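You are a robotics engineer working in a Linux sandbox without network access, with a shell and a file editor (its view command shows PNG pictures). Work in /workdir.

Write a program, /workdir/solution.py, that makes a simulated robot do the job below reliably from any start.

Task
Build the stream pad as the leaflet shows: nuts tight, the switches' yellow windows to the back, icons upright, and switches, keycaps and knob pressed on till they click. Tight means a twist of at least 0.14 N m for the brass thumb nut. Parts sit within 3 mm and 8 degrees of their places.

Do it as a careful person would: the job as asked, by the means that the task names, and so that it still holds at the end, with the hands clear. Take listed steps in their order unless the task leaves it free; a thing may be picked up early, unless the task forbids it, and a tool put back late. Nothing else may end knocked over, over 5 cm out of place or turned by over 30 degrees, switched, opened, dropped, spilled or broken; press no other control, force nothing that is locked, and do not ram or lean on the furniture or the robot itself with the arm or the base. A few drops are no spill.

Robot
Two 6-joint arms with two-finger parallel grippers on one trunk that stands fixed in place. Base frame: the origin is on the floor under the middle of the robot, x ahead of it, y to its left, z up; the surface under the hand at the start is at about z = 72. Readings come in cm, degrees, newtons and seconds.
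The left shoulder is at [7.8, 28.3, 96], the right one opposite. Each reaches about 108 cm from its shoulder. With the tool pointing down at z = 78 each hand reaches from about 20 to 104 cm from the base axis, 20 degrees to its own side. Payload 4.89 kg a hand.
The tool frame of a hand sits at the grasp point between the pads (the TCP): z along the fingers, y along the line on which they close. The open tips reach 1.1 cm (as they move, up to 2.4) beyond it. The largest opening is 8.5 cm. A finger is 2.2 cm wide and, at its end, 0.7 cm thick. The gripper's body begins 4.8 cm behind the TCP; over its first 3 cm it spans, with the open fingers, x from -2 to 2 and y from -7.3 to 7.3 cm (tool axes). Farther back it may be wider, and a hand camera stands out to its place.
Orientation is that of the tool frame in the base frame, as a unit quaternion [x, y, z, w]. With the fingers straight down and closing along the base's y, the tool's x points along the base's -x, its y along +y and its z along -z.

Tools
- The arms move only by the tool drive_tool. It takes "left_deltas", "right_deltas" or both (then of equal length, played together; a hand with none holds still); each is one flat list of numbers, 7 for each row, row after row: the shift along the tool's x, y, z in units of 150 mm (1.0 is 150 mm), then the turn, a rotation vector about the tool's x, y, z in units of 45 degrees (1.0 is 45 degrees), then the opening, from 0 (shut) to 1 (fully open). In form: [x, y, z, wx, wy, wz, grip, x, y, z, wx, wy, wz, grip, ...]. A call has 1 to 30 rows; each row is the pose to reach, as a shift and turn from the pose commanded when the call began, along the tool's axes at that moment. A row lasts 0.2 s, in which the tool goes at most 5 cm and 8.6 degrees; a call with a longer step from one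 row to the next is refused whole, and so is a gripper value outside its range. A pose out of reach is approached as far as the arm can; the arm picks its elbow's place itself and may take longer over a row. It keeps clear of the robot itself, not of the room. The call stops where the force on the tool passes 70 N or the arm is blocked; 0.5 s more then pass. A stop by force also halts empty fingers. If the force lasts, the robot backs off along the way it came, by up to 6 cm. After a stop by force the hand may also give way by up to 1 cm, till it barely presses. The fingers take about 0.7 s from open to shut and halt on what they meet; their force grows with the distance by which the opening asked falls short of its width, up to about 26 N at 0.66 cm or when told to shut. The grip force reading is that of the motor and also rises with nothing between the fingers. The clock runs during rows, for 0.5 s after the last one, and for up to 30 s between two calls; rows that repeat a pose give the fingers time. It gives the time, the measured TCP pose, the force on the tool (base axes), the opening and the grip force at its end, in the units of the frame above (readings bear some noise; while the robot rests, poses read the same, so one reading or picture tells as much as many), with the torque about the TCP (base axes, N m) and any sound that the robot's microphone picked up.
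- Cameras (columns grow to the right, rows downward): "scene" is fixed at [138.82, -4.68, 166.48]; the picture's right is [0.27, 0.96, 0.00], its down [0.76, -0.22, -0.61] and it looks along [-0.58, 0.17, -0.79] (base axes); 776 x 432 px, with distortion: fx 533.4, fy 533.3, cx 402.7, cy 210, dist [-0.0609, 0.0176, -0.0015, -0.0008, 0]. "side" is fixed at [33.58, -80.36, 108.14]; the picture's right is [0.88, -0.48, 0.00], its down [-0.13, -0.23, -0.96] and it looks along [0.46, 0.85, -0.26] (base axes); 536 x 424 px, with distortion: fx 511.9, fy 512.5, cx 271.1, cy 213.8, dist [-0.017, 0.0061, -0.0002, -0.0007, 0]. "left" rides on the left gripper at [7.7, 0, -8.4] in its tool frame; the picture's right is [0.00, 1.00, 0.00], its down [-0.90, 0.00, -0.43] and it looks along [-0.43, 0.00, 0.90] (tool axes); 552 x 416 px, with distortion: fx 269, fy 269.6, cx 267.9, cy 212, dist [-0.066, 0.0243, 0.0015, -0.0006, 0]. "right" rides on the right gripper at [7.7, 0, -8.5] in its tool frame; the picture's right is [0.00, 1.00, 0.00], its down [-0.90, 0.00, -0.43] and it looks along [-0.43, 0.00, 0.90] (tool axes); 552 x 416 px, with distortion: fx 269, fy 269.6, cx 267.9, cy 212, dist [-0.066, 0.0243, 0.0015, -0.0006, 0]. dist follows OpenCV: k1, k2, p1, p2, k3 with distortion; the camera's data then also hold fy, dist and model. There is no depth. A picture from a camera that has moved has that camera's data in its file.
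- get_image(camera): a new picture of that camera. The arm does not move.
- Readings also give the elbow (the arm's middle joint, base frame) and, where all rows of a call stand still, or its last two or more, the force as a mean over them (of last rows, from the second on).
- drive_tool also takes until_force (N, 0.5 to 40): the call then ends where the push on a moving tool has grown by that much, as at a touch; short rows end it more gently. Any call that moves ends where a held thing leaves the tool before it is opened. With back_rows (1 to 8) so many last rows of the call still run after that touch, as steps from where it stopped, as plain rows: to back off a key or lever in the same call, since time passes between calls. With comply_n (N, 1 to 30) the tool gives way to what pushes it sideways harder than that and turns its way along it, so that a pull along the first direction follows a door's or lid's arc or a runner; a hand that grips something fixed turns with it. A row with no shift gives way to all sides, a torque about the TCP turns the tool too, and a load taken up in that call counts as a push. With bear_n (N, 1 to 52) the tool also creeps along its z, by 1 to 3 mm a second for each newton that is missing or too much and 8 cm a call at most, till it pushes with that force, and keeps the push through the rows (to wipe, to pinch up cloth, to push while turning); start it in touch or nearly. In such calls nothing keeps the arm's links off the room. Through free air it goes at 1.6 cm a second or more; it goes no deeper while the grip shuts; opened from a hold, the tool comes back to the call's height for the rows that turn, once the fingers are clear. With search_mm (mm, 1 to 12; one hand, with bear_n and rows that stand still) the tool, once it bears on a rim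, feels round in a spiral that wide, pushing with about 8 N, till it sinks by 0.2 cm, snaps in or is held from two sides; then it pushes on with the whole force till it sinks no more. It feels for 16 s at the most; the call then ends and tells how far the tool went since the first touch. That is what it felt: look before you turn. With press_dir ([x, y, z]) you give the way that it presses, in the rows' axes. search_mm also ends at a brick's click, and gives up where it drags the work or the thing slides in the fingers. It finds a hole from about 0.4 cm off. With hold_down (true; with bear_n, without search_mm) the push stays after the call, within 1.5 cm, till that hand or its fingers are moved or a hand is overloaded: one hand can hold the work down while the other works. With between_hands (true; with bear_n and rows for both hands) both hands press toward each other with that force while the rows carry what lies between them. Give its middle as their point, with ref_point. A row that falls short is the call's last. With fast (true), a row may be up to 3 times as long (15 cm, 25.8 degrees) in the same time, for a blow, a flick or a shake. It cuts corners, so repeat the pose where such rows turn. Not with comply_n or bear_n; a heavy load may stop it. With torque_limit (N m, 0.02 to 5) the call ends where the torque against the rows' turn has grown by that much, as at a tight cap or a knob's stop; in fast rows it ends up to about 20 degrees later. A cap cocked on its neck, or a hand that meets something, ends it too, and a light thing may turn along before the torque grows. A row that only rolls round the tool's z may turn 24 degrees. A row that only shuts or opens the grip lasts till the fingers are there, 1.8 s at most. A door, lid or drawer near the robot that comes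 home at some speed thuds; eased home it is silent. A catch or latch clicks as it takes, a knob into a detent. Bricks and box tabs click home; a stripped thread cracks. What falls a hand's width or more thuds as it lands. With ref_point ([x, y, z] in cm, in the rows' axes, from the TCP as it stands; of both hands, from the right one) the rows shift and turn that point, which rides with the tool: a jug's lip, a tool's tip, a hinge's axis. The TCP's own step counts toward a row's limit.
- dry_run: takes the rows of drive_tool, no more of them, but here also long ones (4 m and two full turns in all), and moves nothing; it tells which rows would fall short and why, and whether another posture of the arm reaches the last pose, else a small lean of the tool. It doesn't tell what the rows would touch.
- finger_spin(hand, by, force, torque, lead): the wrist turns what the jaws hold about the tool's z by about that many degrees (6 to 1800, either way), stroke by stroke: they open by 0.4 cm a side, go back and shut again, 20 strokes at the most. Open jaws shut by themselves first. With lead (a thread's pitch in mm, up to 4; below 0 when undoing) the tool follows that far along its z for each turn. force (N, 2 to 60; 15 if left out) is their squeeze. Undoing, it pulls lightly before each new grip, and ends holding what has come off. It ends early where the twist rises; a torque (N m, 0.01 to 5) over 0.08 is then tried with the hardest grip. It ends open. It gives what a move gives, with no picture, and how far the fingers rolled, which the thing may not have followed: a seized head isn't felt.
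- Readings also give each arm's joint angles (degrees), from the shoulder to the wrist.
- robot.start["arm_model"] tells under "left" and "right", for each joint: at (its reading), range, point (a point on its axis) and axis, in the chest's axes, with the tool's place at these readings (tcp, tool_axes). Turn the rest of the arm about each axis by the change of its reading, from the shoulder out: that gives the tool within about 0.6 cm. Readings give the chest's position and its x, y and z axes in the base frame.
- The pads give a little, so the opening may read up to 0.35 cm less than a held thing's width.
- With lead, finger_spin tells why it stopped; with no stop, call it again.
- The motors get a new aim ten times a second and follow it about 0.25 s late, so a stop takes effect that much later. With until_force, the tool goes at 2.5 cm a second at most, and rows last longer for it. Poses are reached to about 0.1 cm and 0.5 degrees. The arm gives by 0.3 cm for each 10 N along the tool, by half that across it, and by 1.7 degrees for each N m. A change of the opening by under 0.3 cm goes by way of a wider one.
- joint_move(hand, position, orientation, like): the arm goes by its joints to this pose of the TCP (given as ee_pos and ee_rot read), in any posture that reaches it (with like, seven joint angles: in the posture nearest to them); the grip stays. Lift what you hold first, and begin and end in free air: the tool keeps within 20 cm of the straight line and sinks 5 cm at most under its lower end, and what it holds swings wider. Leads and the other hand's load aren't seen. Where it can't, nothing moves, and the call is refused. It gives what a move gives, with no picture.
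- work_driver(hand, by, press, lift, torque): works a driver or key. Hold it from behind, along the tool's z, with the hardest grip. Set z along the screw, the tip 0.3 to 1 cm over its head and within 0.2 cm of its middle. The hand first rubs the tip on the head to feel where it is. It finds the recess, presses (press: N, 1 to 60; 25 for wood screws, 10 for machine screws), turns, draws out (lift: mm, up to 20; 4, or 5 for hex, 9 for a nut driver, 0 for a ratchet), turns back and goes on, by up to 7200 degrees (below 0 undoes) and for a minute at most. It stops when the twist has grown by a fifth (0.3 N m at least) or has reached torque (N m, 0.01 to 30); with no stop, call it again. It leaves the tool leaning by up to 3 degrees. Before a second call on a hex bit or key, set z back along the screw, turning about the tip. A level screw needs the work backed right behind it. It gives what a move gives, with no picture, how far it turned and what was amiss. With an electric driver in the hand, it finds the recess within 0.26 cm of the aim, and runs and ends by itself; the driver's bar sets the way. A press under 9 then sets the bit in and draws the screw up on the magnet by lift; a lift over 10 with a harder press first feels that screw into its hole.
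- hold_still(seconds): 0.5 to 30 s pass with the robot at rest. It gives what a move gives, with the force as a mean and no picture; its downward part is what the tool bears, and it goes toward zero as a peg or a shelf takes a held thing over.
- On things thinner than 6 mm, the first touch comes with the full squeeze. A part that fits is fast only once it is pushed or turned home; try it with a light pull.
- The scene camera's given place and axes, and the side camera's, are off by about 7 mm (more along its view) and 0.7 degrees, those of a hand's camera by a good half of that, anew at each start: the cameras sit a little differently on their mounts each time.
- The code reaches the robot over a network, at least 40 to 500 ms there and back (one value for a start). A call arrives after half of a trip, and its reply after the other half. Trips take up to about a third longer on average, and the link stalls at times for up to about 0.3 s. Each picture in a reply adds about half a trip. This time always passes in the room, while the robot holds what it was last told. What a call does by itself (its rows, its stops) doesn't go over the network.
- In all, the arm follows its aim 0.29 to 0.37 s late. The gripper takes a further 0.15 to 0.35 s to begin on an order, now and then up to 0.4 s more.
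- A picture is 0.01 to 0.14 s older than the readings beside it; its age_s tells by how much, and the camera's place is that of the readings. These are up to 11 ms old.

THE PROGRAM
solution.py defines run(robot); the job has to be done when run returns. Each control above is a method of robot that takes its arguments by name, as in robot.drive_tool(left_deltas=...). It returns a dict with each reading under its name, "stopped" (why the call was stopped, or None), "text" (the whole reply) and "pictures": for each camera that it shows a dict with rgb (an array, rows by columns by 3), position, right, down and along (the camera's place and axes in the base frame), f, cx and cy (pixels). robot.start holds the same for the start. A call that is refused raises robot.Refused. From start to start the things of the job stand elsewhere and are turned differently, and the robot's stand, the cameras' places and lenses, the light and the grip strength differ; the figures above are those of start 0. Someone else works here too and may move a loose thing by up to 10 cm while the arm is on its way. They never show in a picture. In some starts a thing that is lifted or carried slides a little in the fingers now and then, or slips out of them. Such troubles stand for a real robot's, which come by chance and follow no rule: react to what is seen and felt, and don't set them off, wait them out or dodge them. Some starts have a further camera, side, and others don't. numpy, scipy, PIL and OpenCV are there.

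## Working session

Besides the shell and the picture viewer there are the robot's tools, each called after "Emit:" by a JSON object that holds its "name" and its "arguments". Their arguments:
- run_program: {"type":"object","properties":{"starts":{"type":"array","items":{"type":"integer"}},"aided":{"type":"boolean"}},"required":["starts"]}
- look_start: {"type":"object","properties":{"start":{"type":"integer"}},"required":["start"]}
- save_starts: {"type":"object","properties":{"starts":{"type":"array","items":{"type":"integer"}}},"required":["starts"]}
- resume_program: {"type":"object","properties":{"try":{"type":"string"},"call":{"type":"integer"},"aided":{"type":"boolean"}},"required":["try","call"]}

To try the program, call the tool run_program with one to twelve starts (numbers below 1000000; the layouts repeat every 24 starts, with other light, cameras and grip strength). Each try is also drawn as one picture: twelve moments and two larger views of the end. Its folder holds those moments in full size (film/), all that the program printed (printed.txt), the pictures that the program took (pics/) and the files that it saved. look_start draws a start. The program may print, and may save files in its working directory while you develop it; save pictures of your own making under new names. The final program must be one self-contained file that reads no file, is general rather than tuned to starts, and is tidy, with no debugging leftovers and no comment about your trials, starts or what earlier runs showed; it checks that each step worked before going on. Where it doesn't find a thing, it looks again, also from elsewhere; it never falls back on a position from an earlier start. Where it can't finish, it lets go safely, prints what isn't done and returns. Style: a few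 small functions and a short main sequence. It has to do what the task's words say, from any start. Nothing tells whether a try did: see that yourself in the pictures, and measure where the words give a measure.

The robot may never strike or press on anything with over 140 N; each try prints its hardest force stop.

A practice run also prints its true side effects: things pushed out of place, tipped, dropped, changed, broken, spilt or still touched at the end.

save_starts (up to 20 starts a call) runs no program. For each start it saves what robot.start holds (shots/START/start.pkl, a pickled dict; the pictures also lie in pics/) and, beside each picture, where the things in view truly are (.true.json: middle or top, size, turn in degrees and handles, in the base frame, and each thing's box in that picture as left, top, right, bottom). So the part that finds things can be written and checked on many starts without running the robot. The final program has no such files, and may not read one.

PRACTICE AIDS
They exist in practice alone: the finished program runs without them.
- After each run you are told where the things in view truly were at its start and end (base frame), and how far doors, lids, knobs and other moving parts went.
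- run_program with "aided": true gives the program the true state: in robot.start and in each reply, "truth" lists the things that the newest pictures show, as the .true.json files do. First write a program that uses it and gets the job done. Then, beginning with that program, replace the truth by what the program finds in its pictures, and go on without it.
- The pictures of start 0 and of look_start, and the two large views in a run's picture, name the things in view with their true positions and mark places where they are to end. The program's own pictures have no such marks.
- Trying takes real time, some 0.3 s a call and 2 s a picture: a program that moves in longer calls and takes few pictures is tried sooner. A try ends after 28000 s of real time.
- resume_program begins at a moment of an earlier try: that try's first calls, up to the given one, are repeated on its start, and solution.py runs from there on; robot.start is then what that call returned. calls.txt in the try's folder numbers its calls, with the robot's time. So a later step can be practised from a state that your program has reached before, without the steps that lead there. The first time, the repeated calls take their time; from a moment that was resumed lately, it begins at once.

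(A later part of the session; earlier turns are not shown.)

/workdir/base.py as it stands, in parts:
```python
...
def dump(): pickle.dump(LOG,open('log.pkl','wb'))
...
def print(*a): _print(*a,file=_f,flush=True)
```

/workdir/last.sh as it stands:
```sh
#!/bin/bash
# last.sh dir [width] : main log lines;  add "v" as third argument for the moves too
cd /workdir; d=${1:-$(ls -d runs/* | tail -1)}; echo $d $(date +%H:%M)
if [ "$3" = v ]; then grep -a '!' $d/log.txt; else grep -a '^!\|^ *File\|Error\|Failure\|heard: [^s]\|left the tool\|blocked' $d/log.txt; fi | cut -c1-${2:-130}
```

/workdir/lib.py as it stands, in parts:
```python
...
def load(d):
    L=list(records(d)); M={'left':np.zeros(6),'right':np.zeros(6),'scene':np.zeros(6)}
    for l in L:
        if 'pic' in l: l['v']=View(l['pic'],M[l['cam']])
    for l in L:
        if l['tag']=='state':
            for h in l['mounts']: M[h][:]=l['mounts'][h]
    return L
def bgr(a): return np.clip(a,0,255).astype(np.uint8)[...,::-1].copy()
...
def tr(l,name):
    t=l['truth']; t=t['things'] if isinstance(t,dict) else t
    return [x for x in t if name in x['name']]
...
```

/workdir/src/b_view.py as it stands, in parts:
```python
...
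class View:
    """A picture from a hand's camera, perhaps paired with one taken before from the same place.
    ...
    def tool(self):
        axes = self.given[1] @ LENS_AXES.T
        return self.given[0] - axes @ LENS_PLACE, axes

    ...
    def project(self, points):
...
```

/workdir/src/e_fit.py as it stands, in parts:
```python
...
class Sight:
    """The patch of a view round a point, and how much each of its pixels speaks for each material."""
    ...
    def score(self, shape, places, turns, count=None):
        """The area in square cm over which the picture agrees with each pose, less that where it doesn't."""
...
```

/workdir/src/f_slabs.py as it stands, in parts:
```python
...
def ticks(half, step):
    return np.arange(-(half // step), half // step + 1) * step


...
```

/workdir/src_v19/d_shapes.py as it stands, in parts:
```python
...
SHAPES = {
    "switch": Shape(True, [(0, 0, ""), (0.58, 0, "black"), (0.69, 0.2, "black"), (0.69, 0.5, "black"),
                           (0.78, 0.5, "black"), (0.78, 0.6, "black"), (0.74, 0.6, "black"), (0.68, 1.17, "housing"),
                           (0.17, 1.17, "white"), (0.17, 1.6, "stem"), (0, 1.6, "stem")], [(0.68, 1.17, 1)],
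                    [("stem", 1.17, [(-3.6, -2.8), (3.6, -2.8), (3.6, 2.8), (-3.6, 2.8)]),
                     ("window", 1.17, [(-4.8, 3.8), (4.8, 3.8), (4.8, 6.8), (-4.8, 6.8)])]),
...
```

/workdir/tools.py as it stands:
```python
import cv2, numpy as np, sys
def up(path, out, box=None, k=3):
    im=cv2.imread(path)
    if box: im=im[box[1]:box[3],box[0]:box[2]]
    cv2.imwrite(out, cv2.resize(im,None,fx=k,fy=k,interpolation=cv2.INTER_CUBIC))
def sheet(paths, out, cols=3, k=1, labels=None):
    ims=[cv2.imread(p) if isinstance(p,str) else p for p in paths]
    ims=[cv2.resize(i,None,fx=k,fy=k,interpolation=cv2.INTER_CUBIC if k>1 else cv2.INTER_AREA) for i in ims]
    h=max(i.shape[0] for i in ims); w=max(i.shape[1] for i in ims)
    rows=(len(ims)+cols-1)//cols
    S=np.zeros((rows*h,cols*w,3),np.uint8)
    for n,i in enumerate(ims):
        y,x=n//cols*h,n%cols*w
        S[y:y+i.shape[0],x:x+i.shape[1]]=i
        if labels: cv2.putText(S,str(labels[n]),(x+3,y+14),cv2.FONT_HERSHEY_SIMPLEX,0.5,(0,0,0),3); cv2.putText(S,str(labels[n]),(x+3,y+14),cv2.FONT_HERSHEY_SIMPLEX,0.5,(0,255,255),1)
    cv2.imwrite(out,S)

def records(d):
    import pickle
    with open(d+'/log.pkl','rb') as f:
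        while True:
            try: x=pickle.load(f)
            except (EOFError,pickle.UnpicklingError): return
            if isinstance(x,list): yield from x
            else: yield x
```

View /workdir/tmp/a.png

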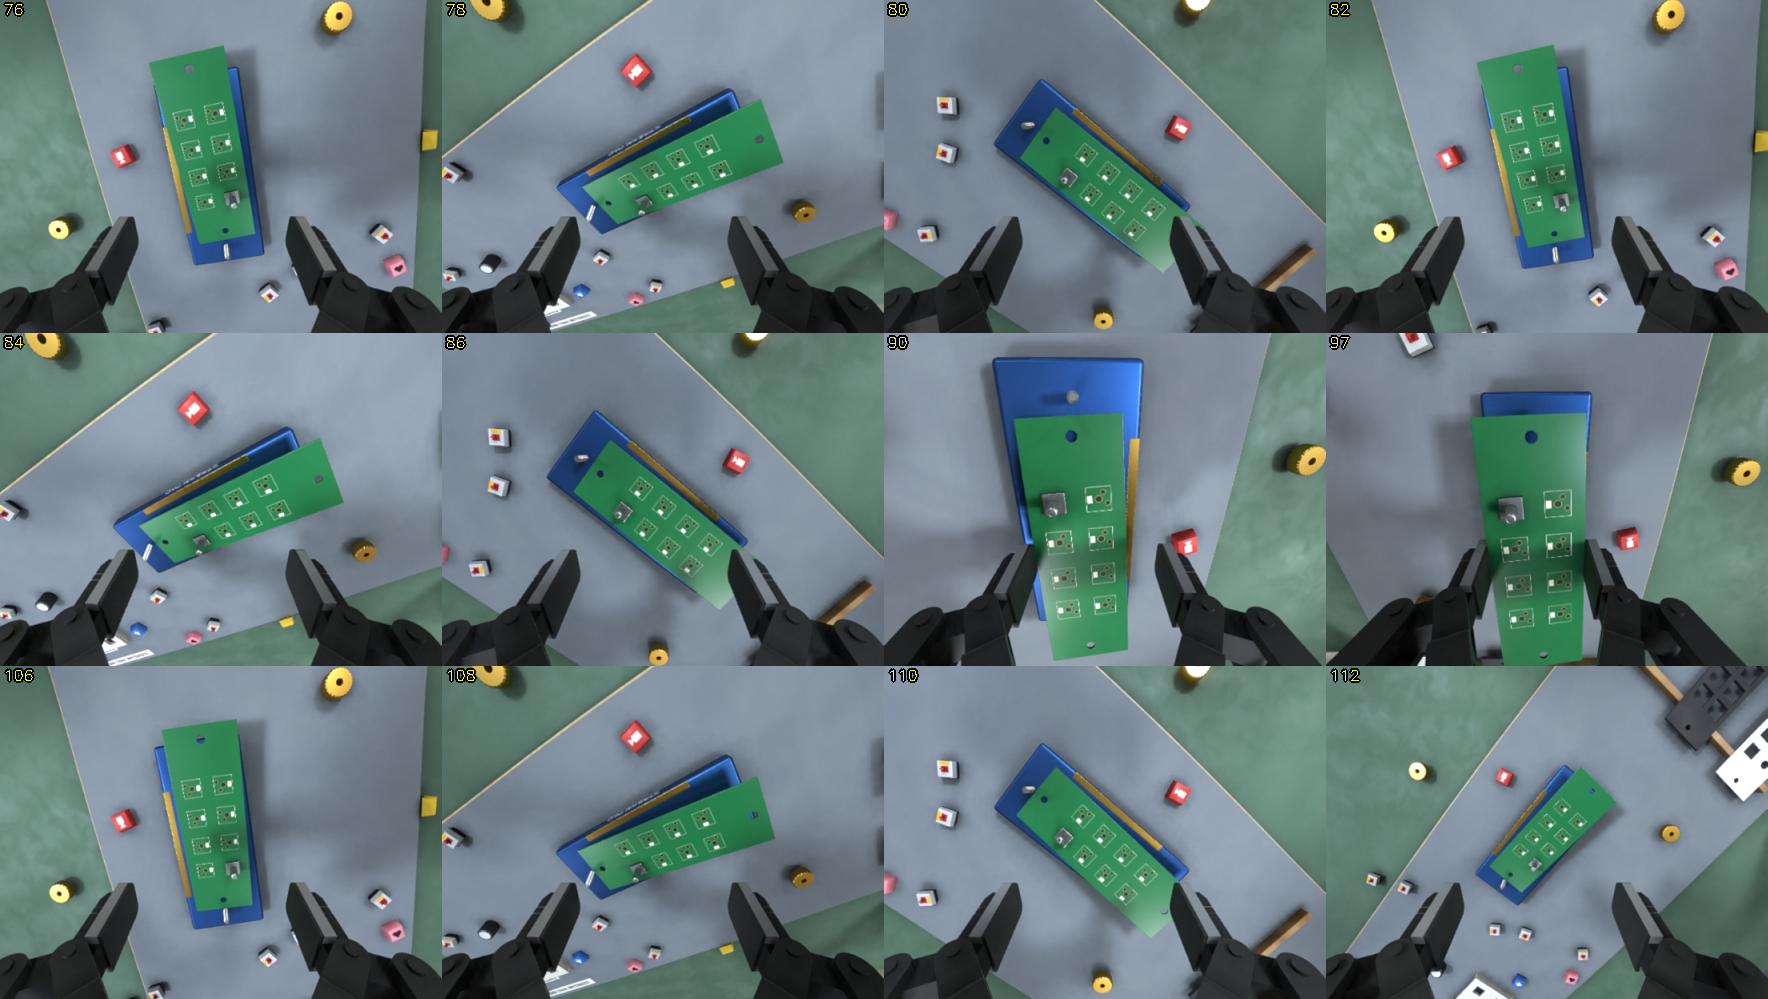

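```bash
cd /workdir && ./last.sh runs/024_start22 170 v | grep -v '^!   level' | sed -n '14,75p'; cat > t32.py <<'E'
from lib import *
L=load('runs/024_start22')
n=[l['n'] for l in L if 'v' in l and l['cam']=='scene']
print(n)
P=[l for l in L if 'v' in l and l['n']>n[1]]
for l in P[:14]: print(l['n'],[(x['name'],x['centre'],x['yaw'],x.get('tilt')) for x in tr(l,'switch plate')] )
sheet([bgr(l['v'].rgb) for l in P[:12]],'tmp/a.png',4,.8,[l['n'] for l in P[:12]])
E
OMP_NUM_THREADS=1 python3 t32.py
```

```text
! locate 0.69 [76.08  1.43 74.64] [0.   0.   0.11]
! checkpoint 92
! locate 0.59 [76.02  1.47 74.48] [ 0.    0.   -0.07]
! locate 0.61 [80.62 29.47 74.21] [ 0.    0.   -0.15]
105 ! l t149  [80.86 29.49 78.8 ] F [-0.2  0.5 -0.3] w 6.97 
109 ! l t154 {'until_force': 4} [80.77 29.57 75.74] F [ 1.4 -0.6  0. ] w 6.97 
112 ! l t158  [80.75 29.58 75.65] F [ 0.4 -0.7  0. ] w 5.4 
115 ! l t162  [78.02 12.8  80.97] F [-0.8 -0.1  0.1] w 7.04 
! DROPPED layer 0.40
! T [('pad circu', [76.2, 1.5, 75.4], 0, -90.0), ('plate foa', [77.9, 12.6, 74.3], 9, -90.0), ('switch pl', [89.7, 29.5, 74.0], 0, -90.0)]
! TROUBLE deliberate drop [77.95 12.76 80.9 ]
117 ! l t166  [75.79  0.18 83.18] F [0.  0.7 0.9] w 8.53 
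! locate 0.45 [76.04  1.47 74.48] [ 0.    0.   -0.01]
! locate 0.66 [77.87 12.61 74.4 ] [-9.2   0.35 -0.58]
129 ! l t180  [77.96 12.92 78.84] F [0.2 0.2 0.1] w 7.09 
132 ! l t183 {'until_force': 4} [78.03 12.84 75.94] F [ 0.   0.7 -1. ] w 7.09 
135 ! l t187  [77.94 12.92 75.78] F [-0.2  0.6 -0.5] w 5.42 
! in hand 0.66 [-0.04  0.03 -0.  ] [ 0.32 -0.    0.39]
145 ! l t200 {'until_force': 5} [76.14  1.65 76.59] F [0.3 0.4 1.5] w 5.42 STOP
! height [-0.01  0.11  0.22]
146 ! l t201  [76.14  1.64 76.59] F [ 1.3 -0.1 -0.3] w 6.79 
148 ! l t205  [75.92  0.22 83.71] F [ 0.7 -1.4  0. ] w 8.52 
! locate 0.47 [76.08  1.52 74.97] [ 0.    0.   -0.04]
! checkpoint 153
! locate 0.66 [76.04  1.49 74.48] [ 0.    0.   -0.16]
! locate 0.96 [89.6  29.46 74.03] [ 0.    0.   -0.22]
166 ! l t228  [89.57 29.42 78.89] F [ 0.4 -0.8 -1.1] w 6.99 
170 ! l t233 {'until_force': 4} [89.78 29.53 75.71] F [-0.3 -0.5 -0.9] w 6.99 
173 ! l t237  [89.72 29.46 75.68] F [ 0.4  0.  -0.5] w 5.38 
176 ! l t242  [80.54 10.24 81.19] F [-0.1 -0.6 -0.4] w 7.04 
! DROPPED layer 0.33
! T [('pad circu', [76.2, 1.5, 75.4], 0, -90.0), ('plate foa', [76.2, 1.6, 74.8], 0, -90.0), ('switch pl', [80.6, 10.3, 74.4], 20, -90.0)]
! TROUBLE deliberate drop [80.46 10.2  81.11]
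178 ! l t245  [75.85  0.17 83.01] F [ 0.4  0.5 -0.8] w 8.51 
! locate 0.59 [76.04  1.49 74.48] [0.   0.   0.07]
! locate 0.85 [80.51 10.29 74.4 ] [-3.86 18.83 -0.4 ]
190 ! l t259  [81.19 10.36 79.36] F [-0.5  0.1  0.1] w 7.03 
193 ! l t262 {'until_force': 4} [81.16 10.47 76.32] F [0.9 0.6 0.7] w 7.03 
198 ! l t269  [81.26 10.48 76.69] F [1.  0.3 9. ] w 0.0 
199 ! l t271  [81.24 10.48 76.74] F [-2.   0.6  0.5] w 0.99 
! TROUBLE the grip missed [81.35 10.44 79.09]
201 ! l t275  [76.03  0.18 83.14] F [-0.1  0.3  0.1] w 8.49 
! locate 0.56 [76.04  1.49 74.48] [ 0.    0.   -0.13]
! locate 0.85 [80.38 10.3  74.4 ] [-3.83 18.83 -0.56]
213 ! l t289  [81.   10.44 79.13] F [ 0.  -0.1 -0.5] w 7.02 
217 ! l t293 {'until_force': 4} [81.05 10.38 76.24] F [-0.7  0.8 -0.3] w 7.02 
222 ! l t299  [81.16 10.39 76.72] F [ 0.6  0.  -0.3] w 0.0 STOP stopped in row 1 (left hand): the held thing left the tool; the commanded pose is now the measured one
223 ! l t301  [81.16 10.39 76.75] F [-0.8  0.4  1. ] w 1.01 
! TROUBLE the grip missed [81.06 10.38 79.66]
225 ! l t305  [75.96  0.26 83.2 ] F [-1.4  0.2 -0.5] w 8.48 
! locate 0.57 [76.05  1.48 74.48] [ 0.    0.   -0.08]
! locate 0.86 [80.33 10.29 74.4 ] [-3.97 18.8   0.25]
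237 ! l t319  [80.93 10.4  79.3 ] F [-0.3  0.2  0.3] w 7.0 
240 ! l t322 {'until_force': 4} [80.95 10.47 76.31] F [-0.1  0.5  0.2] w 7.0 
242 ! l t326  [81.11 10.36 76.74] F [-1.6  0.9 10.3] w 0.03 
243 ! l t327  [81.14 10.37 76.77] F [0.9 0.3 0.5] w 0.99 
! TROUBLE the grip missed [81.05 10.41 78.99]
245 ! l t332  [75.8   0.29 83.17] F [-0.5 -0.6 -0.1] w 8.55 
! locate 0.54 [76.05  1.49 74.48] [0.  0.  0.2]
! locate 0.79 [80.34 10.34 74.4 ] [-4.28 18.73  2.15]
257 ! l t346  [81.07 10.49 79.15] F [-0.3  0.3 -0.4] w 7.04 
260 ! l t349 {'until_force': 4} [80.96 10.48 76.26] F [0.1 0.8 0.1] w 7.04 
[116, 177, 344]
179 [('switch plate', [80.6, 10.3, 74.4], -90.0, 20)]
181 [('switch plate', [80.6, 10.3, 74.4], -90.0, 20)]
183 [('switch plate', [80.6, 10.3, 74.4], -90.0, 20)]
185 [('switch plate', [80.6, 10.3, 74.4], -90.0, 20)]
187 [('switch plate', [80.6, 10.3, 74.4], -90.0, 20)]
189 [('switch plate', [80.6, 10.3, 74.4], -90.0, 20)]
192 [('switch plate', [80.6, 10.3, 74.4], -90.0, 20)]
202 [('switch plate', [80.5, 10.3, 74.4], -90.0, 20)]
204 [('switch plate', [80.5, 10.3, 74.4], -90.0, 20)]
206 [('switch plate', [80.5, 10.3, 74.4], -90.0, 20)]
208 [('switch plate', [80.5, 10.3, 74.4], -90.0, 20)]
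210 [('switch plate', [80.5, 10.3, 74.4], -90.0, 20)]
212 [('switch plate', [80.5, 10.3, 74.4], -90.0, 20)]
216 [('switch plate', [80.5, 10.3, 74.4], -90.0, 20)]
```

View /workdir/tmp/a.png

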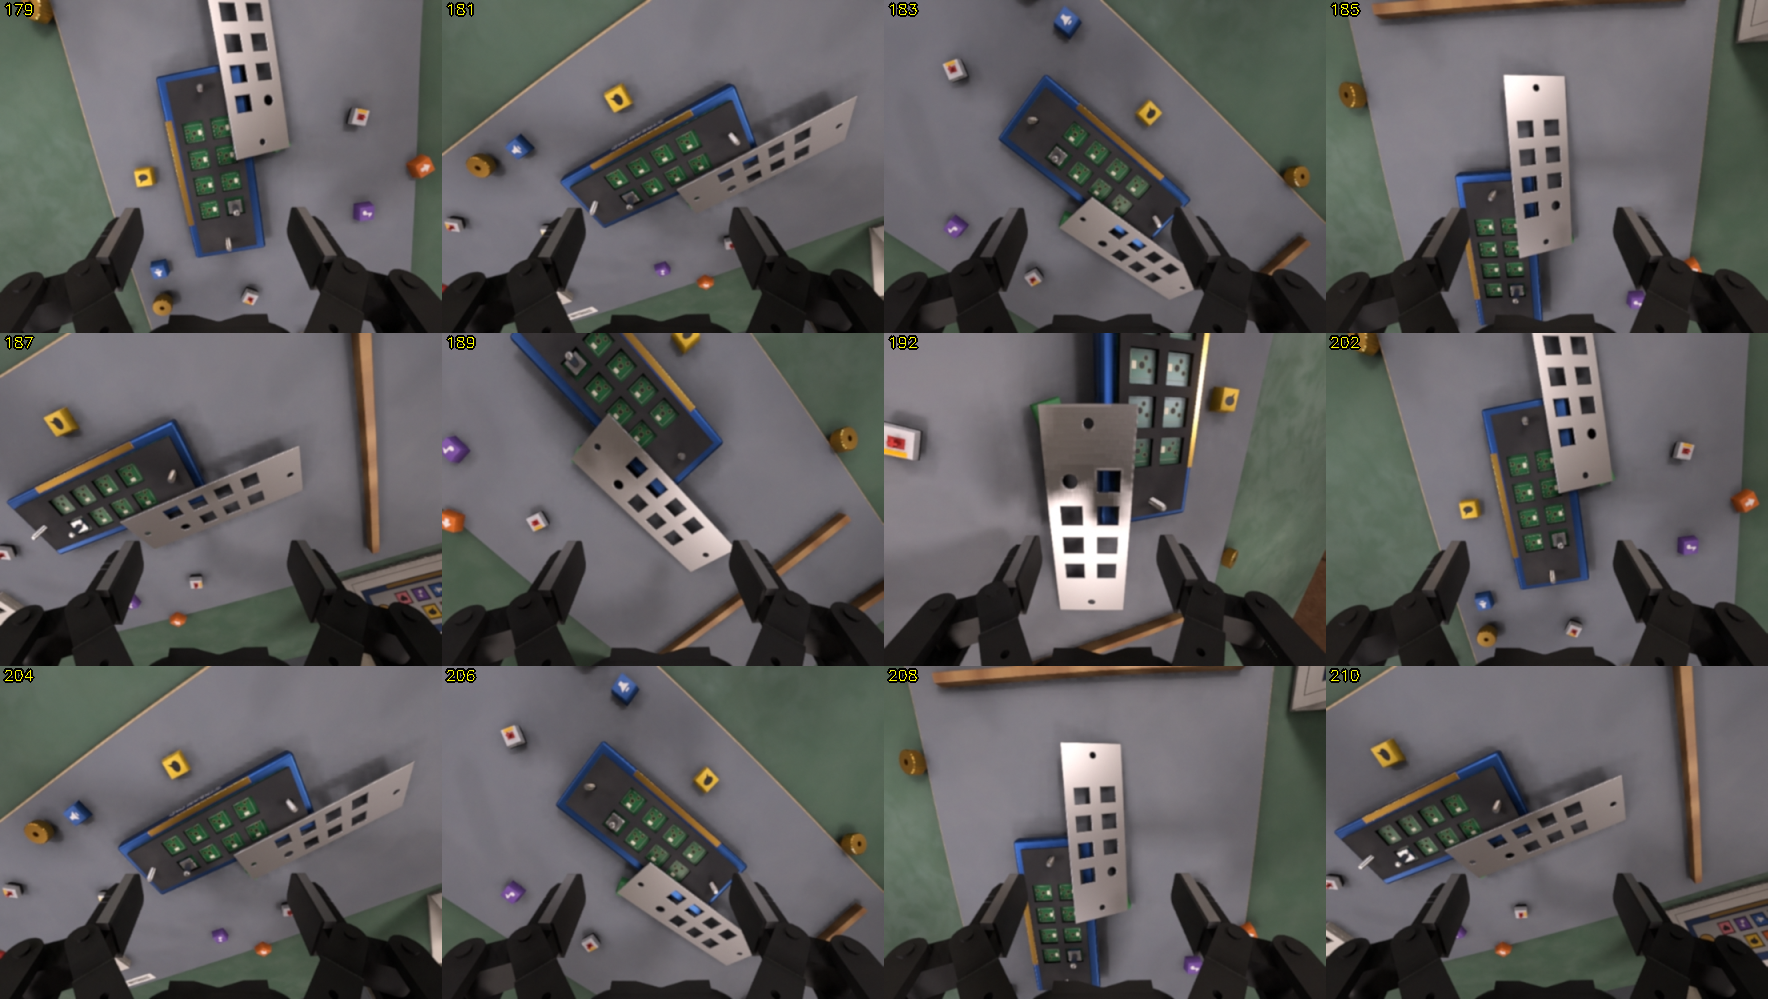

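```bash
cd /workdir && cat > t33.py <<'E'
from lib import *
import glob
rows=[];ims=[];lab=[]
for d in sorted(glob.glob('runs/024_start*')):
    last=None;M={'left':np.zeros(6),'right':np.zeros(6)}
    for l in records(d):
        if l['tag']=='state':
            M=l['mounts']
        if 'pic' in l: last=l
        if l['tag']=='hold':
            v=View(last['pic'],M[last['cam']]); p,R=l['expected']; T=v.tool[1]
            t=last['truth']; t=t['things'] if isinstance(t,dict) else t
            x=min(t,key=lambda x:np.linalg.norm(np.array(x['centre'])-p)); e=T.T@(np.array(x['centre'])-p)
            sh=ticks(1.2,.05); sc=Sight(v,p,shaded=True).score(SHAPES[l['kind']],p+np.outer(sh,T[:,0]),np.tile(R,(len(sh),1,1)))
            al=sc.max()>sc[abs(sh)<.17].max()+.15
            rows.append((d,last['n'],l['kind'],last['pic'],M[last['cam']],p,R,x if np.linalg.norm(e)<1.5 else None))
            if al or (np.linalg.norm(e)<1.5 and (abs(e[:2]).max()>.15 or abs(e[2])>.2 or x['tilt']>4)):
                print(d[-2:],last['n'],l['kind'],'ALARM' if al else '','%.2f %.2f %.2f'%(sh[sc.argmax()],sc.max(),sc[abs(sh)<.17].max()),e,x['tilt'])
                u,w=v.project(p).astype(int); ims.append(bgr(v.rgb[w-70:w+50,u-60:u+60])); lab.append('%s %d %s'%(d[-2:],last['n'],'A' if al else ''))
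print(len(rows)); pickle.dump(rows,open('tmp/holds.pkl','wb'))
sheet(ims,'tmp/a.png',6,2,lab)
E
OMP_NUM_THREADS=1 python3 t33.py
```

```text
13 646 switch ALARM -0.80 0.58 0.25 [ 0.06  0.01 -0.03] 1
13 701 switch ALARM -0.95 0.81 0.37 [ 0.05  0.06 -0.09] 0
13 903 switch ALARM -0.85 0.22 -0.02 [ 0.04  0.17 -0.07] 0
13 969 switch ALARM -1.05 0.38 0.10 [ 0.01  0.17 -0.11] 1
13 1037 switch ALARM -0.95 0.32 0.14 [-0.    0.09  0.01] 0
13 1102 switch ALARM -0.90 0.33 0.10 [ 0.06  0.06 -0.03] 1
15 470 switch ALARM -1.10 0.82 0.52 [ 0.05  0.07 -0.01] 0
17 587 orange  0.05 2.46 2.46 [0.17 0.11 0.02] 1
18 406 switch ALARM -1.10 0.50 0.29 [-0.07  0.04 -0.03] 1
19 597 switch  -0.05 0.25 0.25 [ 0.17  0.04 -0.05] 0
19 720 orange  -0.05 2.43 2.43 [0.16 0.02 0.  ] 1
19 762 red  -0.05 2.66 2.66 [ 0.16 -0.03  0.  ] 1
21 287 nut  -0.10 5.17 5.17 [-0.16  0.03 -0.07] 0
23 615 switch  -0.05 0.25 0.25 [ 0.17  0.01 -0.07] 0
24 770 switch  -0.15 0.45 0.45 [-0.18 -0.03 -0.01] 1
24 871 switch  -0.05 0.34 0.34 [ 0.02 -0.19  0.1 ] 0
24 1220 red  -0.10 2.47 2.47 [-0.01 -0.19  0.05] 1
24 1368 green  -0.05 2.43 2.43 [-0.15 -0.06 -0.04] 1
160
```

View /workdir/tmp/a.png

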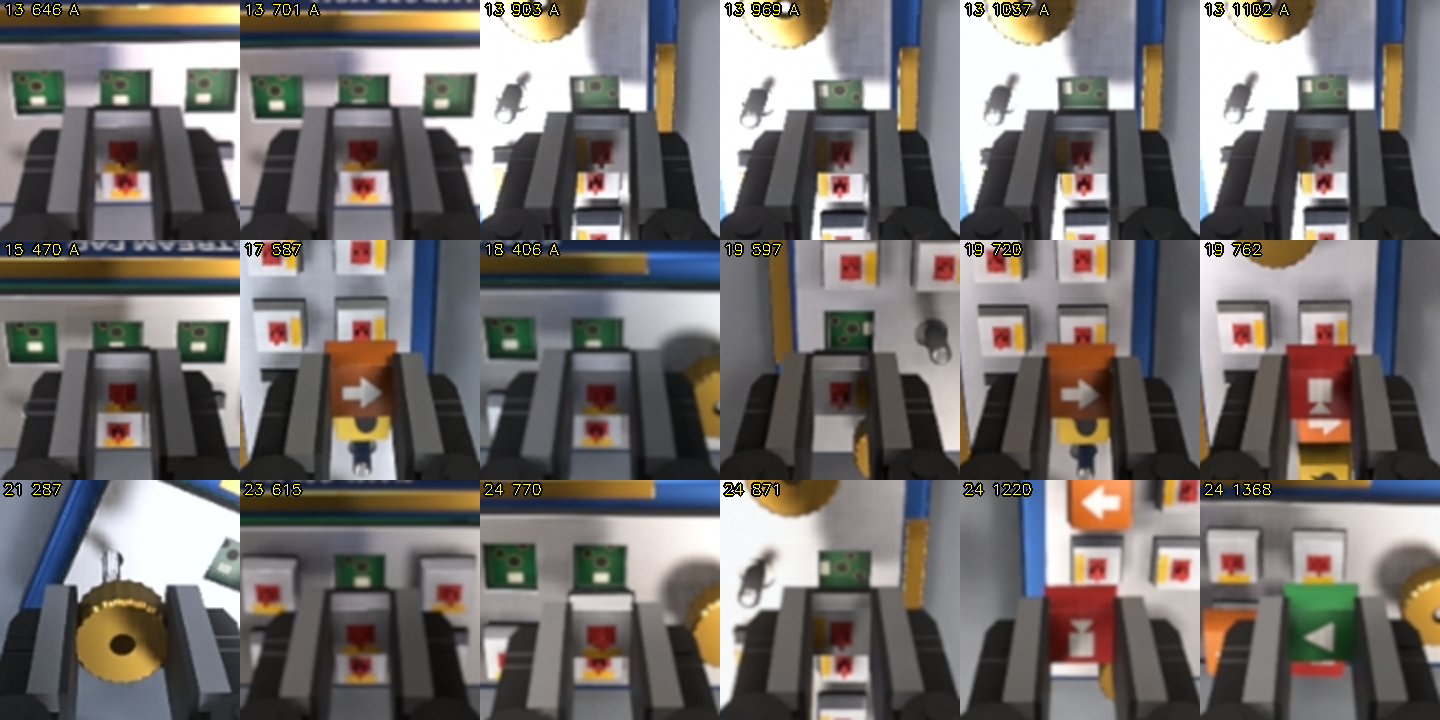

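```bash
cd /workdir && grep -al '! hold' runs/*/log.txt | tr '\n' ' '; grep -a 'slid\b\|slides' runs/0[01]*/log.txt runs/02[0-3]*/log.txt | cut -c1-200 | head -20; grep -a '! in hand' runs/*/log.txt | awk '{print $1,$4,$5,$6,$7,$8,$9,$10,$11,$12}' | tail -45; cat > t34.py <<'E'
from lib import *
rows=pickle.load(open('tmp/holds.pkl','rb'))
for lim in (.45,.55,.65):
  out={}
  for d,n,kind,pic,m,p,R,x in rows:
    v=View(pic,m); T=v.tool[1]; S=Sight(v,p,shaded=True)
    for off in (0,.35,-.35,.6,-.6,.9,-.9):
        sh=ticks(lim,.05); sc=S.score(SHAPES[kind],p+np.outer(sh+off,T[:,0]),np.tile(R,(len(sh),1,1)))
        out.setdefault((kind if kind in('switch','nut','knob') else 'cap',off),[]).append(sc.max()>sc[abs(sh)<.17].max()+.15)
  print(lim,{k:'%d/%d'%(sum(a),len(a)) for k,a in out.items()})
E
OMP_NUM_THREADS=1 python3 t34.py
```

```text
runs/017_start0/log.txt runs/018_start0/log.txt runs/019_start2/log.txt runs/019_start3/log.txt runs/019_start9/log.txt runs/022_start2/log.txt runs/024_start13/log.txt runs/024_start15/log.txt runs/024_start17/log.txt runs/024_start18/log.txt runs/024_start19/log.txt runs/024_start20/log.txt runs/024_start21/log.txt runs/024_start23/log.txt runs/024_start24/log.txt runs/017_start0/log.txt:! trouble while holding: it has slid in the fingers
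runs/017_start0/log.txt:! TROUBLE it has slid in the fingers
runs/017_start0/log.txt:! trouble while holding: it has slid in the fingers
runs/017_start0/log.txt:! TROUBLE it has slid in the fingers
runs/017_start0/log.txt:! trouble while holding: it has slid in the fingers
runs/017_start0/log.txt:! TROUBLE it has slid in the fingers
runs/018_start0/log.txt:! trouble while holding: it has slid in the fingers
runs/018_start0/log.txt:! TROUBLE it has slid in the fingers
runs/019_start12/log.txt:! 0.84 [ 0. -0. 0.02] [ 0.31 -0. -0.07]
runs/019_start2/log.txt:! 0.82 [-0.04 0.02 0.04] [ 0.46 -0. 0.04] 
runs/019_start2/log.txt:! 0.73 [-0.02 0.02 0.03] [ 0.87 -0. 0.26] 
runs/019_start2/log.txt:! 0.91 [-0.02 0.03 0.04] [ 0.38 -0. 0.12] 
runs/019_start3/log.txt:! 0.86 [0.03 0.01 0.03] [ 0.39 -0. -0.31] 
runs/019_start3/log.txt:! 0.76 [-0.02 0.02 -0. ] [ 0.26 -0. -0.33]
runs/019_start3/log.txt:! 0.89 [-0.03 0.01 0.04] [ 0.18 -0. -0.39] 
runs/019_start4/log.txt:! 0.81 [-0.04 0. 0.01] [0.27 0. 0.07]  
runs/019_start5/log.txt:! 0.76 [ 0.03 -0.01 -0.02] [ 0.59 -0.01 -0.19]
runs/019_start6/log.txt:! 0.78 [-0.07 -0.04 -0.02] [ 0.03 0. -0.07] 
runs/019_start7/log.txt:! 0.83 [-0. -0.01 0.02] [0.15 0. 0.03]  
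runs/019_start8/log.txt:! 0.8 [-0.03 -0. 0.03] [ 0.47 -0. 0.08] 
runs/019_start9/log.txt:! 0.82 [ 0. 0.02 -0. ] [ 0.08 0.
runs/019_start9/log.txt:! 0.55 [ 0.09 0.03 -0.03] [ 0.49 -0.01 -0.01]
runs/019_start9/log.txt:! 0.92 [-0.03 0.03 -0.02] [ 0.16 -0.01 0.33] 
runs/024_start13/log.txt:! 0.86 [-0.02 0.01 0.06] [ 0.44 -0. -0.09] 
runs/024_start13/log.txt:! 0.64 [0.01 0. 0.03] [ 0.27 -0. -0.19] 
runs/024_start13/log.txt:! 0.89 [0.02 0.01 0.05] [ 0.28 0. -0.2 ]
runs/024_start15/log.txt:! 0.85 [0.03 0.02 0.05] [ 0.13 -0. 0.1 ]
runs/024_start15/log.txt:! 0.72 [-0.02 0.03 0.02] [ 0.33 -0. 0.07] 
runs/024_start15/log.txt:! 0.91 [0. 0.02 0.05] [0.12 0. 0.04]  
runs/024_start16/log.txt:! 0.37 [0.78 0.26 0.23] [ 4.27 -0.03 2.98] 
runs/024_start17/log.txt:! 0.88 [-0.03 -0.01 0.05] [ 0.07 -0. 0.26] 
runs/024_start17/log.txt:! 0.74 [-0.04 -0.01 0.03] [ 0.33 -0. 0.05] 
runs/024_start17/log.txt:! 0.91 [-0.04 -0. 0.05] [ 0.34 -0. -0.04] 
runs/024_start18/log.txt:! 0.85 [-0.04 0.02 0.04] [ 0.11 -0. -0.01] 
runs/024_start18/log.txt:! 0.73 [-0.01 0.02 0.01] [ 0.22 -0. 0.08] 
runs/024_start18/log.txt:! 0.92 [-0. 0.02 0.03] [ 0.41 -0. -0.22] 
runs/024_start19/log.txt:! 0.9 [-0.07 -0.01 0.07] [ 0.45 -0. -0.03] 
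runs/024_start19/log.txt:! 0.73 [-0.01 -0.01 0.04] [ 0.12 -0. 0.17] 
runs/024_start19/log.txt:! 0.88 [-0.01 0. 0.06] [ 0.36 -0. -0.14] 
runs/024_start20/log.txt:! 0.85 [-0.02 0.01 0.03] [ 0.24 -0. 0.04] 
runs/024_start20/log.txt:! 0.75 [-0.05 0.02 0.01] [ 0.23 -0. 0.18] 
runs/024_start20/log.txt:! 0.91 [-0.01 0.03 0.01] [ 0.17 -0. 0.07] 
runs/024_start21/log.txt:! 0.8 [ 0.01 -0.02 0.03] [-0.25 -0. 0.21] 
runs/024_start21/log.txt:! 0.72 [-0.04 0.01 0.07] [-0.47 -0. 0.18]  
runs/024_start21/log.txt:! 0.92 [-0.01 0.02 0.03] [-0.04 -0. -0.08]  
runs/024_start22/log.txt:! 0.78 [-0.04 0.01 0. ] [-0.15 -0. 0.11] 
runs/024_start22/log.txt:! 0.66 [-0.04 0.03 -0. ] [ 0.32 -0. 0.39]
runs/024_start23/log.txt:! 0.89 [-0.05 0.02 0.03] [ 0.39 -0. 0.12] 
runs/024_start23/log.txt:! 0.7 [-0.05 0.02 0.01] [-0.43 -0. -0.01]  
runs/024_start23/log.txt:! 0.93 [-0.05 0.03 -0. ] [-0.08 0. 0.13] 
runs/024_start24/log.txt:! 0.85 [-0.02 0.01 0.09] [0.21 0. 0.03]  
runs/024_start24/log.txt:! 0.73 [-0.02 0.01 0.06] [ 0.15 0. -0.06] 
runs/024_start24/log.txt:! 0.86 [0.02 0.02 0.05] [ 0.05 0. -0.05] 
0.45 {('nut', 0): '0/18', ('nut', 0.35): '18/18', ('nut', -0.35): '18/18', ('nut', 0.6): '17/18', ('nut', -0.6): '18/18', ('nut', 0.9): '18/18', ('nut', -0.9): '18/18', ('switch', 0): '0/71', ('switch', 0.35): '69/71', ('switch', -0.35): '57/71', ('switch', 0.6): '58/71', ('switch', -0.6): '39/71', ('switch', 0.9): '62/71', ('switch', -0.9): '16/71', ('cap', 0): '0/62', ('cap', 0.35): '62/62', ('cap', -0.35): '60/62', ('cap', 0.6): '58/62', ('cap', -0.6): '62/62', ('cap', 0.9): '60/62', ('cap', -0.9): '58/62', ('knob', 0): '0/9', ('knob', 0.35): '9/9', ('knob', -0.35): '9/9', ('knob', 0.6): '9/9', ('knob', -0.6): '9/9', ('knob', 0.9): '8/9', ('knob', -0.9): '5/9'}
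0.55 {('nut', 0): '0/18', ('nut', 0.35): '18/18', ('nut', -0.35): '18/18', ('nut', 0.6): '18/18', ('nut', -0.6): '18/18', ('nut', 0.9): '18/18', ('nut', -0.9): '18/18', ('switch', 0): '0/71', ('switch', 0.35): '71/71', ('switch', -0.35): '63/71', ('switch', 0.6): '71/71', ('switch', -0.6): '62/71', ('switch', 0.9): '71/71', ('switch', -0.9): '23/71', ('cap', 0): '0/62', ('cap', 0.35): '62/62', ('cap', -0.35): '60/62', ('cap', 0.6): '62/62', ('cap', -0.6): '62/62', ('cap', 0.9): '62/62', ('cap', -0.9): '62/62', ('knob', 0): '0/9', ('knob', 0.35): '9/9', ('knob', -0.35): '9/9', ('knob', 0.6): '9/9', ('knob', -0.6): '9/9', ('knob', 0.9): '9/9', ('knob', -0.9): '8/9'}
0.65 {('nut', 0): '0/18', ('nut', 0.35): '18/18', ('nut', -0.35): '18/18', ('nut', 0.6): '18/18', ('nut', -0.6): '18/18', ('nut', 0.9): '18/18', ('nut', -0.9): '18/18', ('switch', 0): '0/71', ('switch', 0.35): '71/71', ('switch', -0.35): '63/71', ('switch', 0.6): '71/71', ('switch', -0.6): '65/71', ('switch', 0.9): '71/71', ('switch', -0.9): '23/71', ('cap', 0): '0/62', ('cap', 0.35): '62/62', ('cap', -0.35): '60/62', ('cap', 0.6): '62/62', ('cap', -0.6): '62/62', ('cap', 0.9): '62/62', ('cap', -0.9): '62/62', ('knob', 0): '0/9', ('knob', 0.35): '9/9', ('knob', -0.35): '9/9', ('knob', 0.6): '9/9', ('knob', -0.6): '9/9', ('knob', 0.9): '9/9', ('knob', -0.9): '8/9'}
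```

```bash
cd /workdir && for d in runs/024_start*; do echo "== $d"; awk '/===== blue/{f=1} /===== pink/{f=0} f' $d/log.txt | grep -a -B3 -A2 '! height' | grep -av 'pic' | cut -c1-150 | tail -6; done
```

```text
== runs/024_start13
! pad 0.56 [-0.03  0.04  0.  ] 1.85
1533   l t2462  [74.73 12.58 79.7 ] F [-0.2 -0.3 -0.1] w 1.49 
1534 ! l t2464 {'until_force': 2.5} [74.75 12.57 79.28] F [-0.9 -0.1  0.1] w 1.49 
! height [0.02 0.02 0.24] 0
1535 ! l t2466  [74.75 12.58 79.28] F [0.7 0.  0.9] w 1.87 
1536   l t2466  [74.83 12.45 82.18] F [-1.2  0.6  0.6] w 1.87 
== runs/024_start14
== runs/024_start15
1233   l t2177  [79.97 17.67 79.67] F [-0.3 -0.2  0.1] w 1.5 
1234 ! l t2179 {'until_force': 2.5} [79.98 17.69 79.43] F [-0.2 -1.1  0.1] w 1.5 
1235 ! l t2180 {'until_force': 2.5} [79.97 17.66 79.28] F [ 0.3 -1.  -0.6] w 1.5 
! height [ 0.02 -0.06  0.19] 0
1236 ! l t2182  [79.97 17.66 79.28] F [-0.1  0.1  0.3] w 1.89 
1237   l t2183  [79.98 17.67 82.32] F [ 0.4 -0.2  0.1] w 1.89 
== runs/024_start16
== runs/024_start17
807   r t1544  [74.81  3.03 79.65] F [ 0.2 -1.1 -0.4] w 1.47 
808   r t1545  [74.81  3.05 79.76] F [ 0.3  0.  -0.1] w 1.47 
809 ! r t1547 {'until_force': 2.5} [74.85  3.04 79.27] F [ 0.7 -0.7  0.3] w 1.47 
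! height [0.07 0.02 0.23] 0
810 ! r t1549  [74.85  3.04 79.27] F [-0.3  0.6  0.2] w 1.92 
811 ! r t1550  [74.87  2.94 82.21] F [-0.2 -0.3 -0.3] w 1.84 
== runs/024_start18
856   r t1730  [75.13  2.74 79.55] F [-0.4 -0.5 -0.2] w 1.52 
857   r t1731  [75.12  2.73 79.66] F [-0.2  0.1 -0.5] w 1.52 
858 ! r t1733 {'until_force': 2.5} [75.13  2.73 79.17] F [-1.2 -1.  -0.2] w 1.52 
! height [ 0.05 -0.    0.21] 0
859 ! r t1735  [75.13  2.73 79.16] F [1.7 0.2 0.5] w 1.94 
860   r t1736  [75.22  2.73 82.21] F [-0.6 -0.6 -0.7] w 1.94 
== runs/024_start19
1014   l t1910  [69.92 -2.19 79.7 ] F [0.2 0.1 0.1] w 1.5 
1015   l t1911  [69.96 -2.08 79.7 ] F [-0.1 -0.3 -0.7] w 1.5 
1016 ! l t1913 {'until_force': 2.5} [69.93 -2.06 79.17] F [ 0.1  0.2 -0.5] w 1.5 
! height [0.   0.04 0.19] 0
1017 ! l t1915  [69.93 -2.06 79.17] F [-0.1  0.   0.2] w 1.91  heard: pop
1018   l t1916  [69.81 -1.97 82.16] F [0.3 0.8 0.1] w 1.91 
== runs/024_start20
1168   l t1895  [69.88  7.79 79.67] F [ 0.3  0.8 -0.7] w 1.5 
1169   l t1896  [69.81  7.78 79.71] F [-0.3  0.6 -0.4] w 1.5 
1170 ! l t1898 {'until_force': 2.5} [69.83  7.77 79.3 ] F [-0.1 -0.2  0.1] w 1.5 
! height [-0.01  0.    0.28] 0
1171 ! l t1899  [69.83  7.78 79.3 ] F [ 1.2  0.1 -0.1] w 1.96 
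1172   l t1900  [69.81  7.82 82.32] F [1.3 0.1 0.8] w 1.96 
== runs/024_start21
1148   r t1854  [74.95  2.86 79.61] F [0.1 0.5 0.7] w 1.51 
1149 ! r t1856 {'until_force': 2.5} [75.02  2.83 79.32] F [-0.1  0.  -0.7] w 1.51 
1150 ! r t1857 {'until_force': 2.5} [75.    2.81 79.22] F [ 0.1 -0.2  0.5] w 1.51 
! height [ 0.05 -0.03  0.23] 0
1151 ! r t1858  [75.    2.81 79.22] F [-0.4  0.6  0.1] w 1.94 
1152   r t1859  [74.88  2.76 82.27] F [ 0.  -0.4  0.6] w 1.94 
== runs/024_start22
== runs/024_start23
977   r t1585  [74.92  2.62 79.68] F [0.5 0.4 0.1] w 1.48 
978   r t1586  [74.85  2.73 79.7 ] F [0.1 0.1 0.4] w 1.48 
979 ! r t1587 {'until_force': 2.5} [74.85  2.75 79.28] F [0.3 0.3 0.2] w 1.48 
! height [0.01 0.03 0.25] 0
980 ! r t1589  [74.84  2.76 79.29] F [ 0.3 -0.1 -0.5] w 1.88 
981   r t1590  [74.77  2.72 82.19] F [-0.4  0.7  0.3] w 1.88 
== runs/024_start24
1411   r t2504  [74.95  2.54 79.57] F [ 0.4 -0.2 -0.9] w 1.54 
1412   r t2505  [75.04  2.63 79.7 ] F [ 0.7 -1.3  0.6] w 1.54 
1413 ! r t2507 {'until_force': 2.5} [75.03  2.53 79.27] F [-0.1  1.  -0.7] w 1.54 
! height [ 0.08 -0.09  0.27] 0
1414 ! r t2508  [75.03  2.53 79.27] F [ 0.8  0.3 -0.6] w 1.96 
1415   r t2510  [75.08  2.46 82.14] F [-0.5  0.5  0.3] w 1.96 
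```

```bash
cd /workdir && awk '/===== blue/{f=1} f' runs/024_start19/log.txt | grep -a '!' | grep -av '! locate\|! pad' | cut -c1-200 | sed -n '1,75p'
```

```text
! ===== blue (-1.2, 1.2)
! checkpoint 928
929 ! l t1775  [89.89  2.58 79.68] F [0.2 0.5 0.2] w 8.47 
! found blue [91.08  2.49 73.32] tilt 0 yaw 53 score 3.4
! bring in left [0.   0.   2.34] 2.8 tool y z [ 0.6   0.8   0.    0.11 -0.08 -0.99] end 8.0 room 0.30
933 ! l t1781  [90.9   2.78 78.53] F [-0.2  0.4 -0.8] w 2.74 
936 ! l t1785 {'until_force': 4} [90.9   2.79 75.85] F [ 0.4 -0.7  0.2] w 2.74 
938 ! l t1788  [90.88  2.78 75.67] F [ 0.2 -0.2  0.8] w 1.65 
942 ! l t1795 {'until_force': 2} [85.33  2.46 75.66] F [ 0.2 -0.6  1.4] w 1.65 STOP
943 ! l t1797  [85.33  2.46 75.66] F [-1.2  0.2 -0.8] w 3.15 
945 ! l t1800  [85.76  2.02 79.87] F [-0.7 -0.5  0.7] w 8.48 
! found blue [85.6   2.41 73.32] tilt 0 yaw 90 score 3.1
949 ! l t1805  [85.69  2.54 78.97] F [ 0.  -0.2 -0.3] w 3.11 
952 ! l t1809 {'until_force': 4} [85.64  2.55 76.2 ] F [0.9 0.4 0. ] w 3.11 
955 ! l t1813  [85.63  2.45 76.05] F [-0.3  0.1  0.2] w 1.49 
960 ! l t1821  [74.18  0.19 81.01] F [ 0.2  0.2 -0.3] w 2.95 
! DROPPED blue [3.14 3.45 0.  ]
! Z dropped unlatched 0 []
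! trouble while holding: deliberate drop
! TROUBLE deliberate drop [55.98 50.55 97.45]
964 ! l t1828  [70.67 -4.54 82.57] F [ 0.7 -1.1 -0.2] w 8.5 
! change [76.82  0.12 73.54] 0.93
! newcomer blue [76.97  0.08 73.31] tilt 3 score 3.1
! change [ 70.98 -50.36  73.16] 0.21
! newcomer yellow [ 70.72 -50.48  73.17] tilt 103 score 0.2
! change [ 75.18 -43.64  73.16] 0.38
! newcomer knob [ 75.34 -43.87  72.51] tilt 11 score 1.0
! change [ 78.9  -50.36  76.46] 0.25
! newcomer yellow [ 79.06 -50.1   75.46] tilt 115 score 0.5
! change [ 89.7  -32.36  73.16] 0.61
! newcomer nut [ 89.98 -32.51  72.9 ] tilt 124 score 1.4
! change [ 92.1  -28.28  73.16] 0.3
! newcomer switch [ 92.1  -28.28  73.16] tilt 0 score 0.0
! found blue [76.96  0.1  73.32] tilt 0 yaw 2 score 2.4
1000 ! l t1894  [76.85  0.35 79.1 ] F [-0.2 -0.3  0.8] w 3.07 
1004 ! l t1898 {'until_force': 4} [76.99  0.1  76.06] F [-0.2  0.3  0.2] w 3.07 
1006 ! l t1901  [77.01  0.2  76.01] F [0.2 0.9 0.9] w 1.5 
! hold 0.00 2.33 2.33
1016 ! l t1913 {'until_force': 2.5} [69.93 -2.06 79.17] F [ 0.1  0.2 -0.5] w 1.5 
! height [0.   0.04 0.19] 0
1017 ! l t1915  [69.93 -2.06 79.17] F [-0.1  0.   0.2] w 1.91  heard: pop
1019 ! l t1918  [70.76 -4.48 83.13] F [ 0.4 -0.1  0.2] w 8.5 
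! sits blue 2.92 [0.04 0.02 0.  ] 0
! TROUBLE a switch popped out [72.07 -2.56 83.01]
! change [69.99 -2.16 75.74] 0.88
! newcomer blue [69.92 -2.13 76.33] tilt 1 score 3.2
! bring in left [0.   0.   2.59] 3.41 tool y z [ 0.  1. -0. -0.  0. -1.] end 0 room -0.14
1031 ! l t1936  [69.92 -1.91 81.99] F [0.4 0.1 0. ] w 3.38 
1034 ! l t1941 {'until_force': 4} [70.03 -2.27 79.17] F [-0.7 -0.6  3.5] w 3.38 
1035 ! l t1942  [69.94 -2.11 79.1 ] F [ 1.1 -1.6  2.8] w 3.38 
1036 ! l t1943  [69.95 -2.09 79.1 ] F [-0.4 -1.5  3.9] w 3.44 
1037 ! l t1944  [69.96 -2.08 79.09] F [-2.5 -2.2  6. ] w 3.44 
1038 ! l t1945  [69.96 -2.08 79.08] F [-1.9  0.2  8. ] w 3.44 
1039 ! l t1947  [69.92 -2.07 79.01] F [-2.1 -3.1  6. ] w 1.53  heard: pop, snap
1040 ! l t1948  [69.88 -2.05 81.39] F [ 0.2  0.1 -0.2] w 1.53  heard: pop
1045 ! l t1956 {'until_force': 2} [70.57 11.44 76.06] F [-0.3  0.4  1.4] w 1.49 STOP
1046 ! l t1958  [70.57 11.44 76.06] F [ 0.2  0.  -1.2] w 2.95 
1048 ! l t1962  [70.77 -4.57 83.15] F [ 0.1 -1.2 -0.7] w 8.55 
! change [69.87 -0.48 76.84] 0.38
! newcomer green [69.92 -0.09 76.4 ] tilt 18 score 0.8
! bring in left [0.   0.   2.09] 4.13 tool y z [ 0.38  0.92 -0.    0.    0.   -1.  ] end 0 room 0.06
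1054 ! l t1971  [69.91 -0.07 81.5 ] F [ 0.4 -1.  -0.4] w 4.19 
1057 ! l t1976 {'until_force': 4} [69.99 -0.04 78.59] F [-0.4 -0.6  1.4] w 4.14 
1058 ! l t1977  [69.9   0.03 78.6 ] F [ 2.  -2.4  1.7] w 4.14 
1059 ! l t1979  [69.96  0.15 78.64] F [1.3 1.7 4.5] w 2.02  heard: pop
1060 ! l t1980  [69.82 -0.02 81.01] F [-0.2 -0.4 -0.3] w 1.54  heard: pop
1064 ! l t1986 {'until_force': 2} [82.52  2.44 75.95] F [ 0.2 -0.4  1. ] w 1.54 STOP
1065 ! l t1988  [82.52  2.44 75.94] F [-0.1  0.1  0. ] w 3.04 
1067 ! l t1992  [70.82 -4.55 83.14] F [-0.9  0.8 -0.1] w 8.51 
! change [69.96  0.23 75.74] 0.69
! newcomer switch [69.88  0.27 75.53] tilt 5 score 1.9
! bring in left [0.   0.   2.09] 2.0 tool y z [ 0.  1.  0.  0. -0. -1.] end 0 room -0.14
1073 ! l t2002  [70.05  0.4  80.7 ] F [-0.2 -0.6 -0.5] w 2.05 
1076 ! l t2006 {'until_force': 4} [69.91  0.34 77.84] F [ 0.1 -0.6  0.2] w 2.05 
1079 ! l t2010  [69.92  0.31 77.62] F [-0.4 -0.7 -0.2] w 1.45  heard: snap
```

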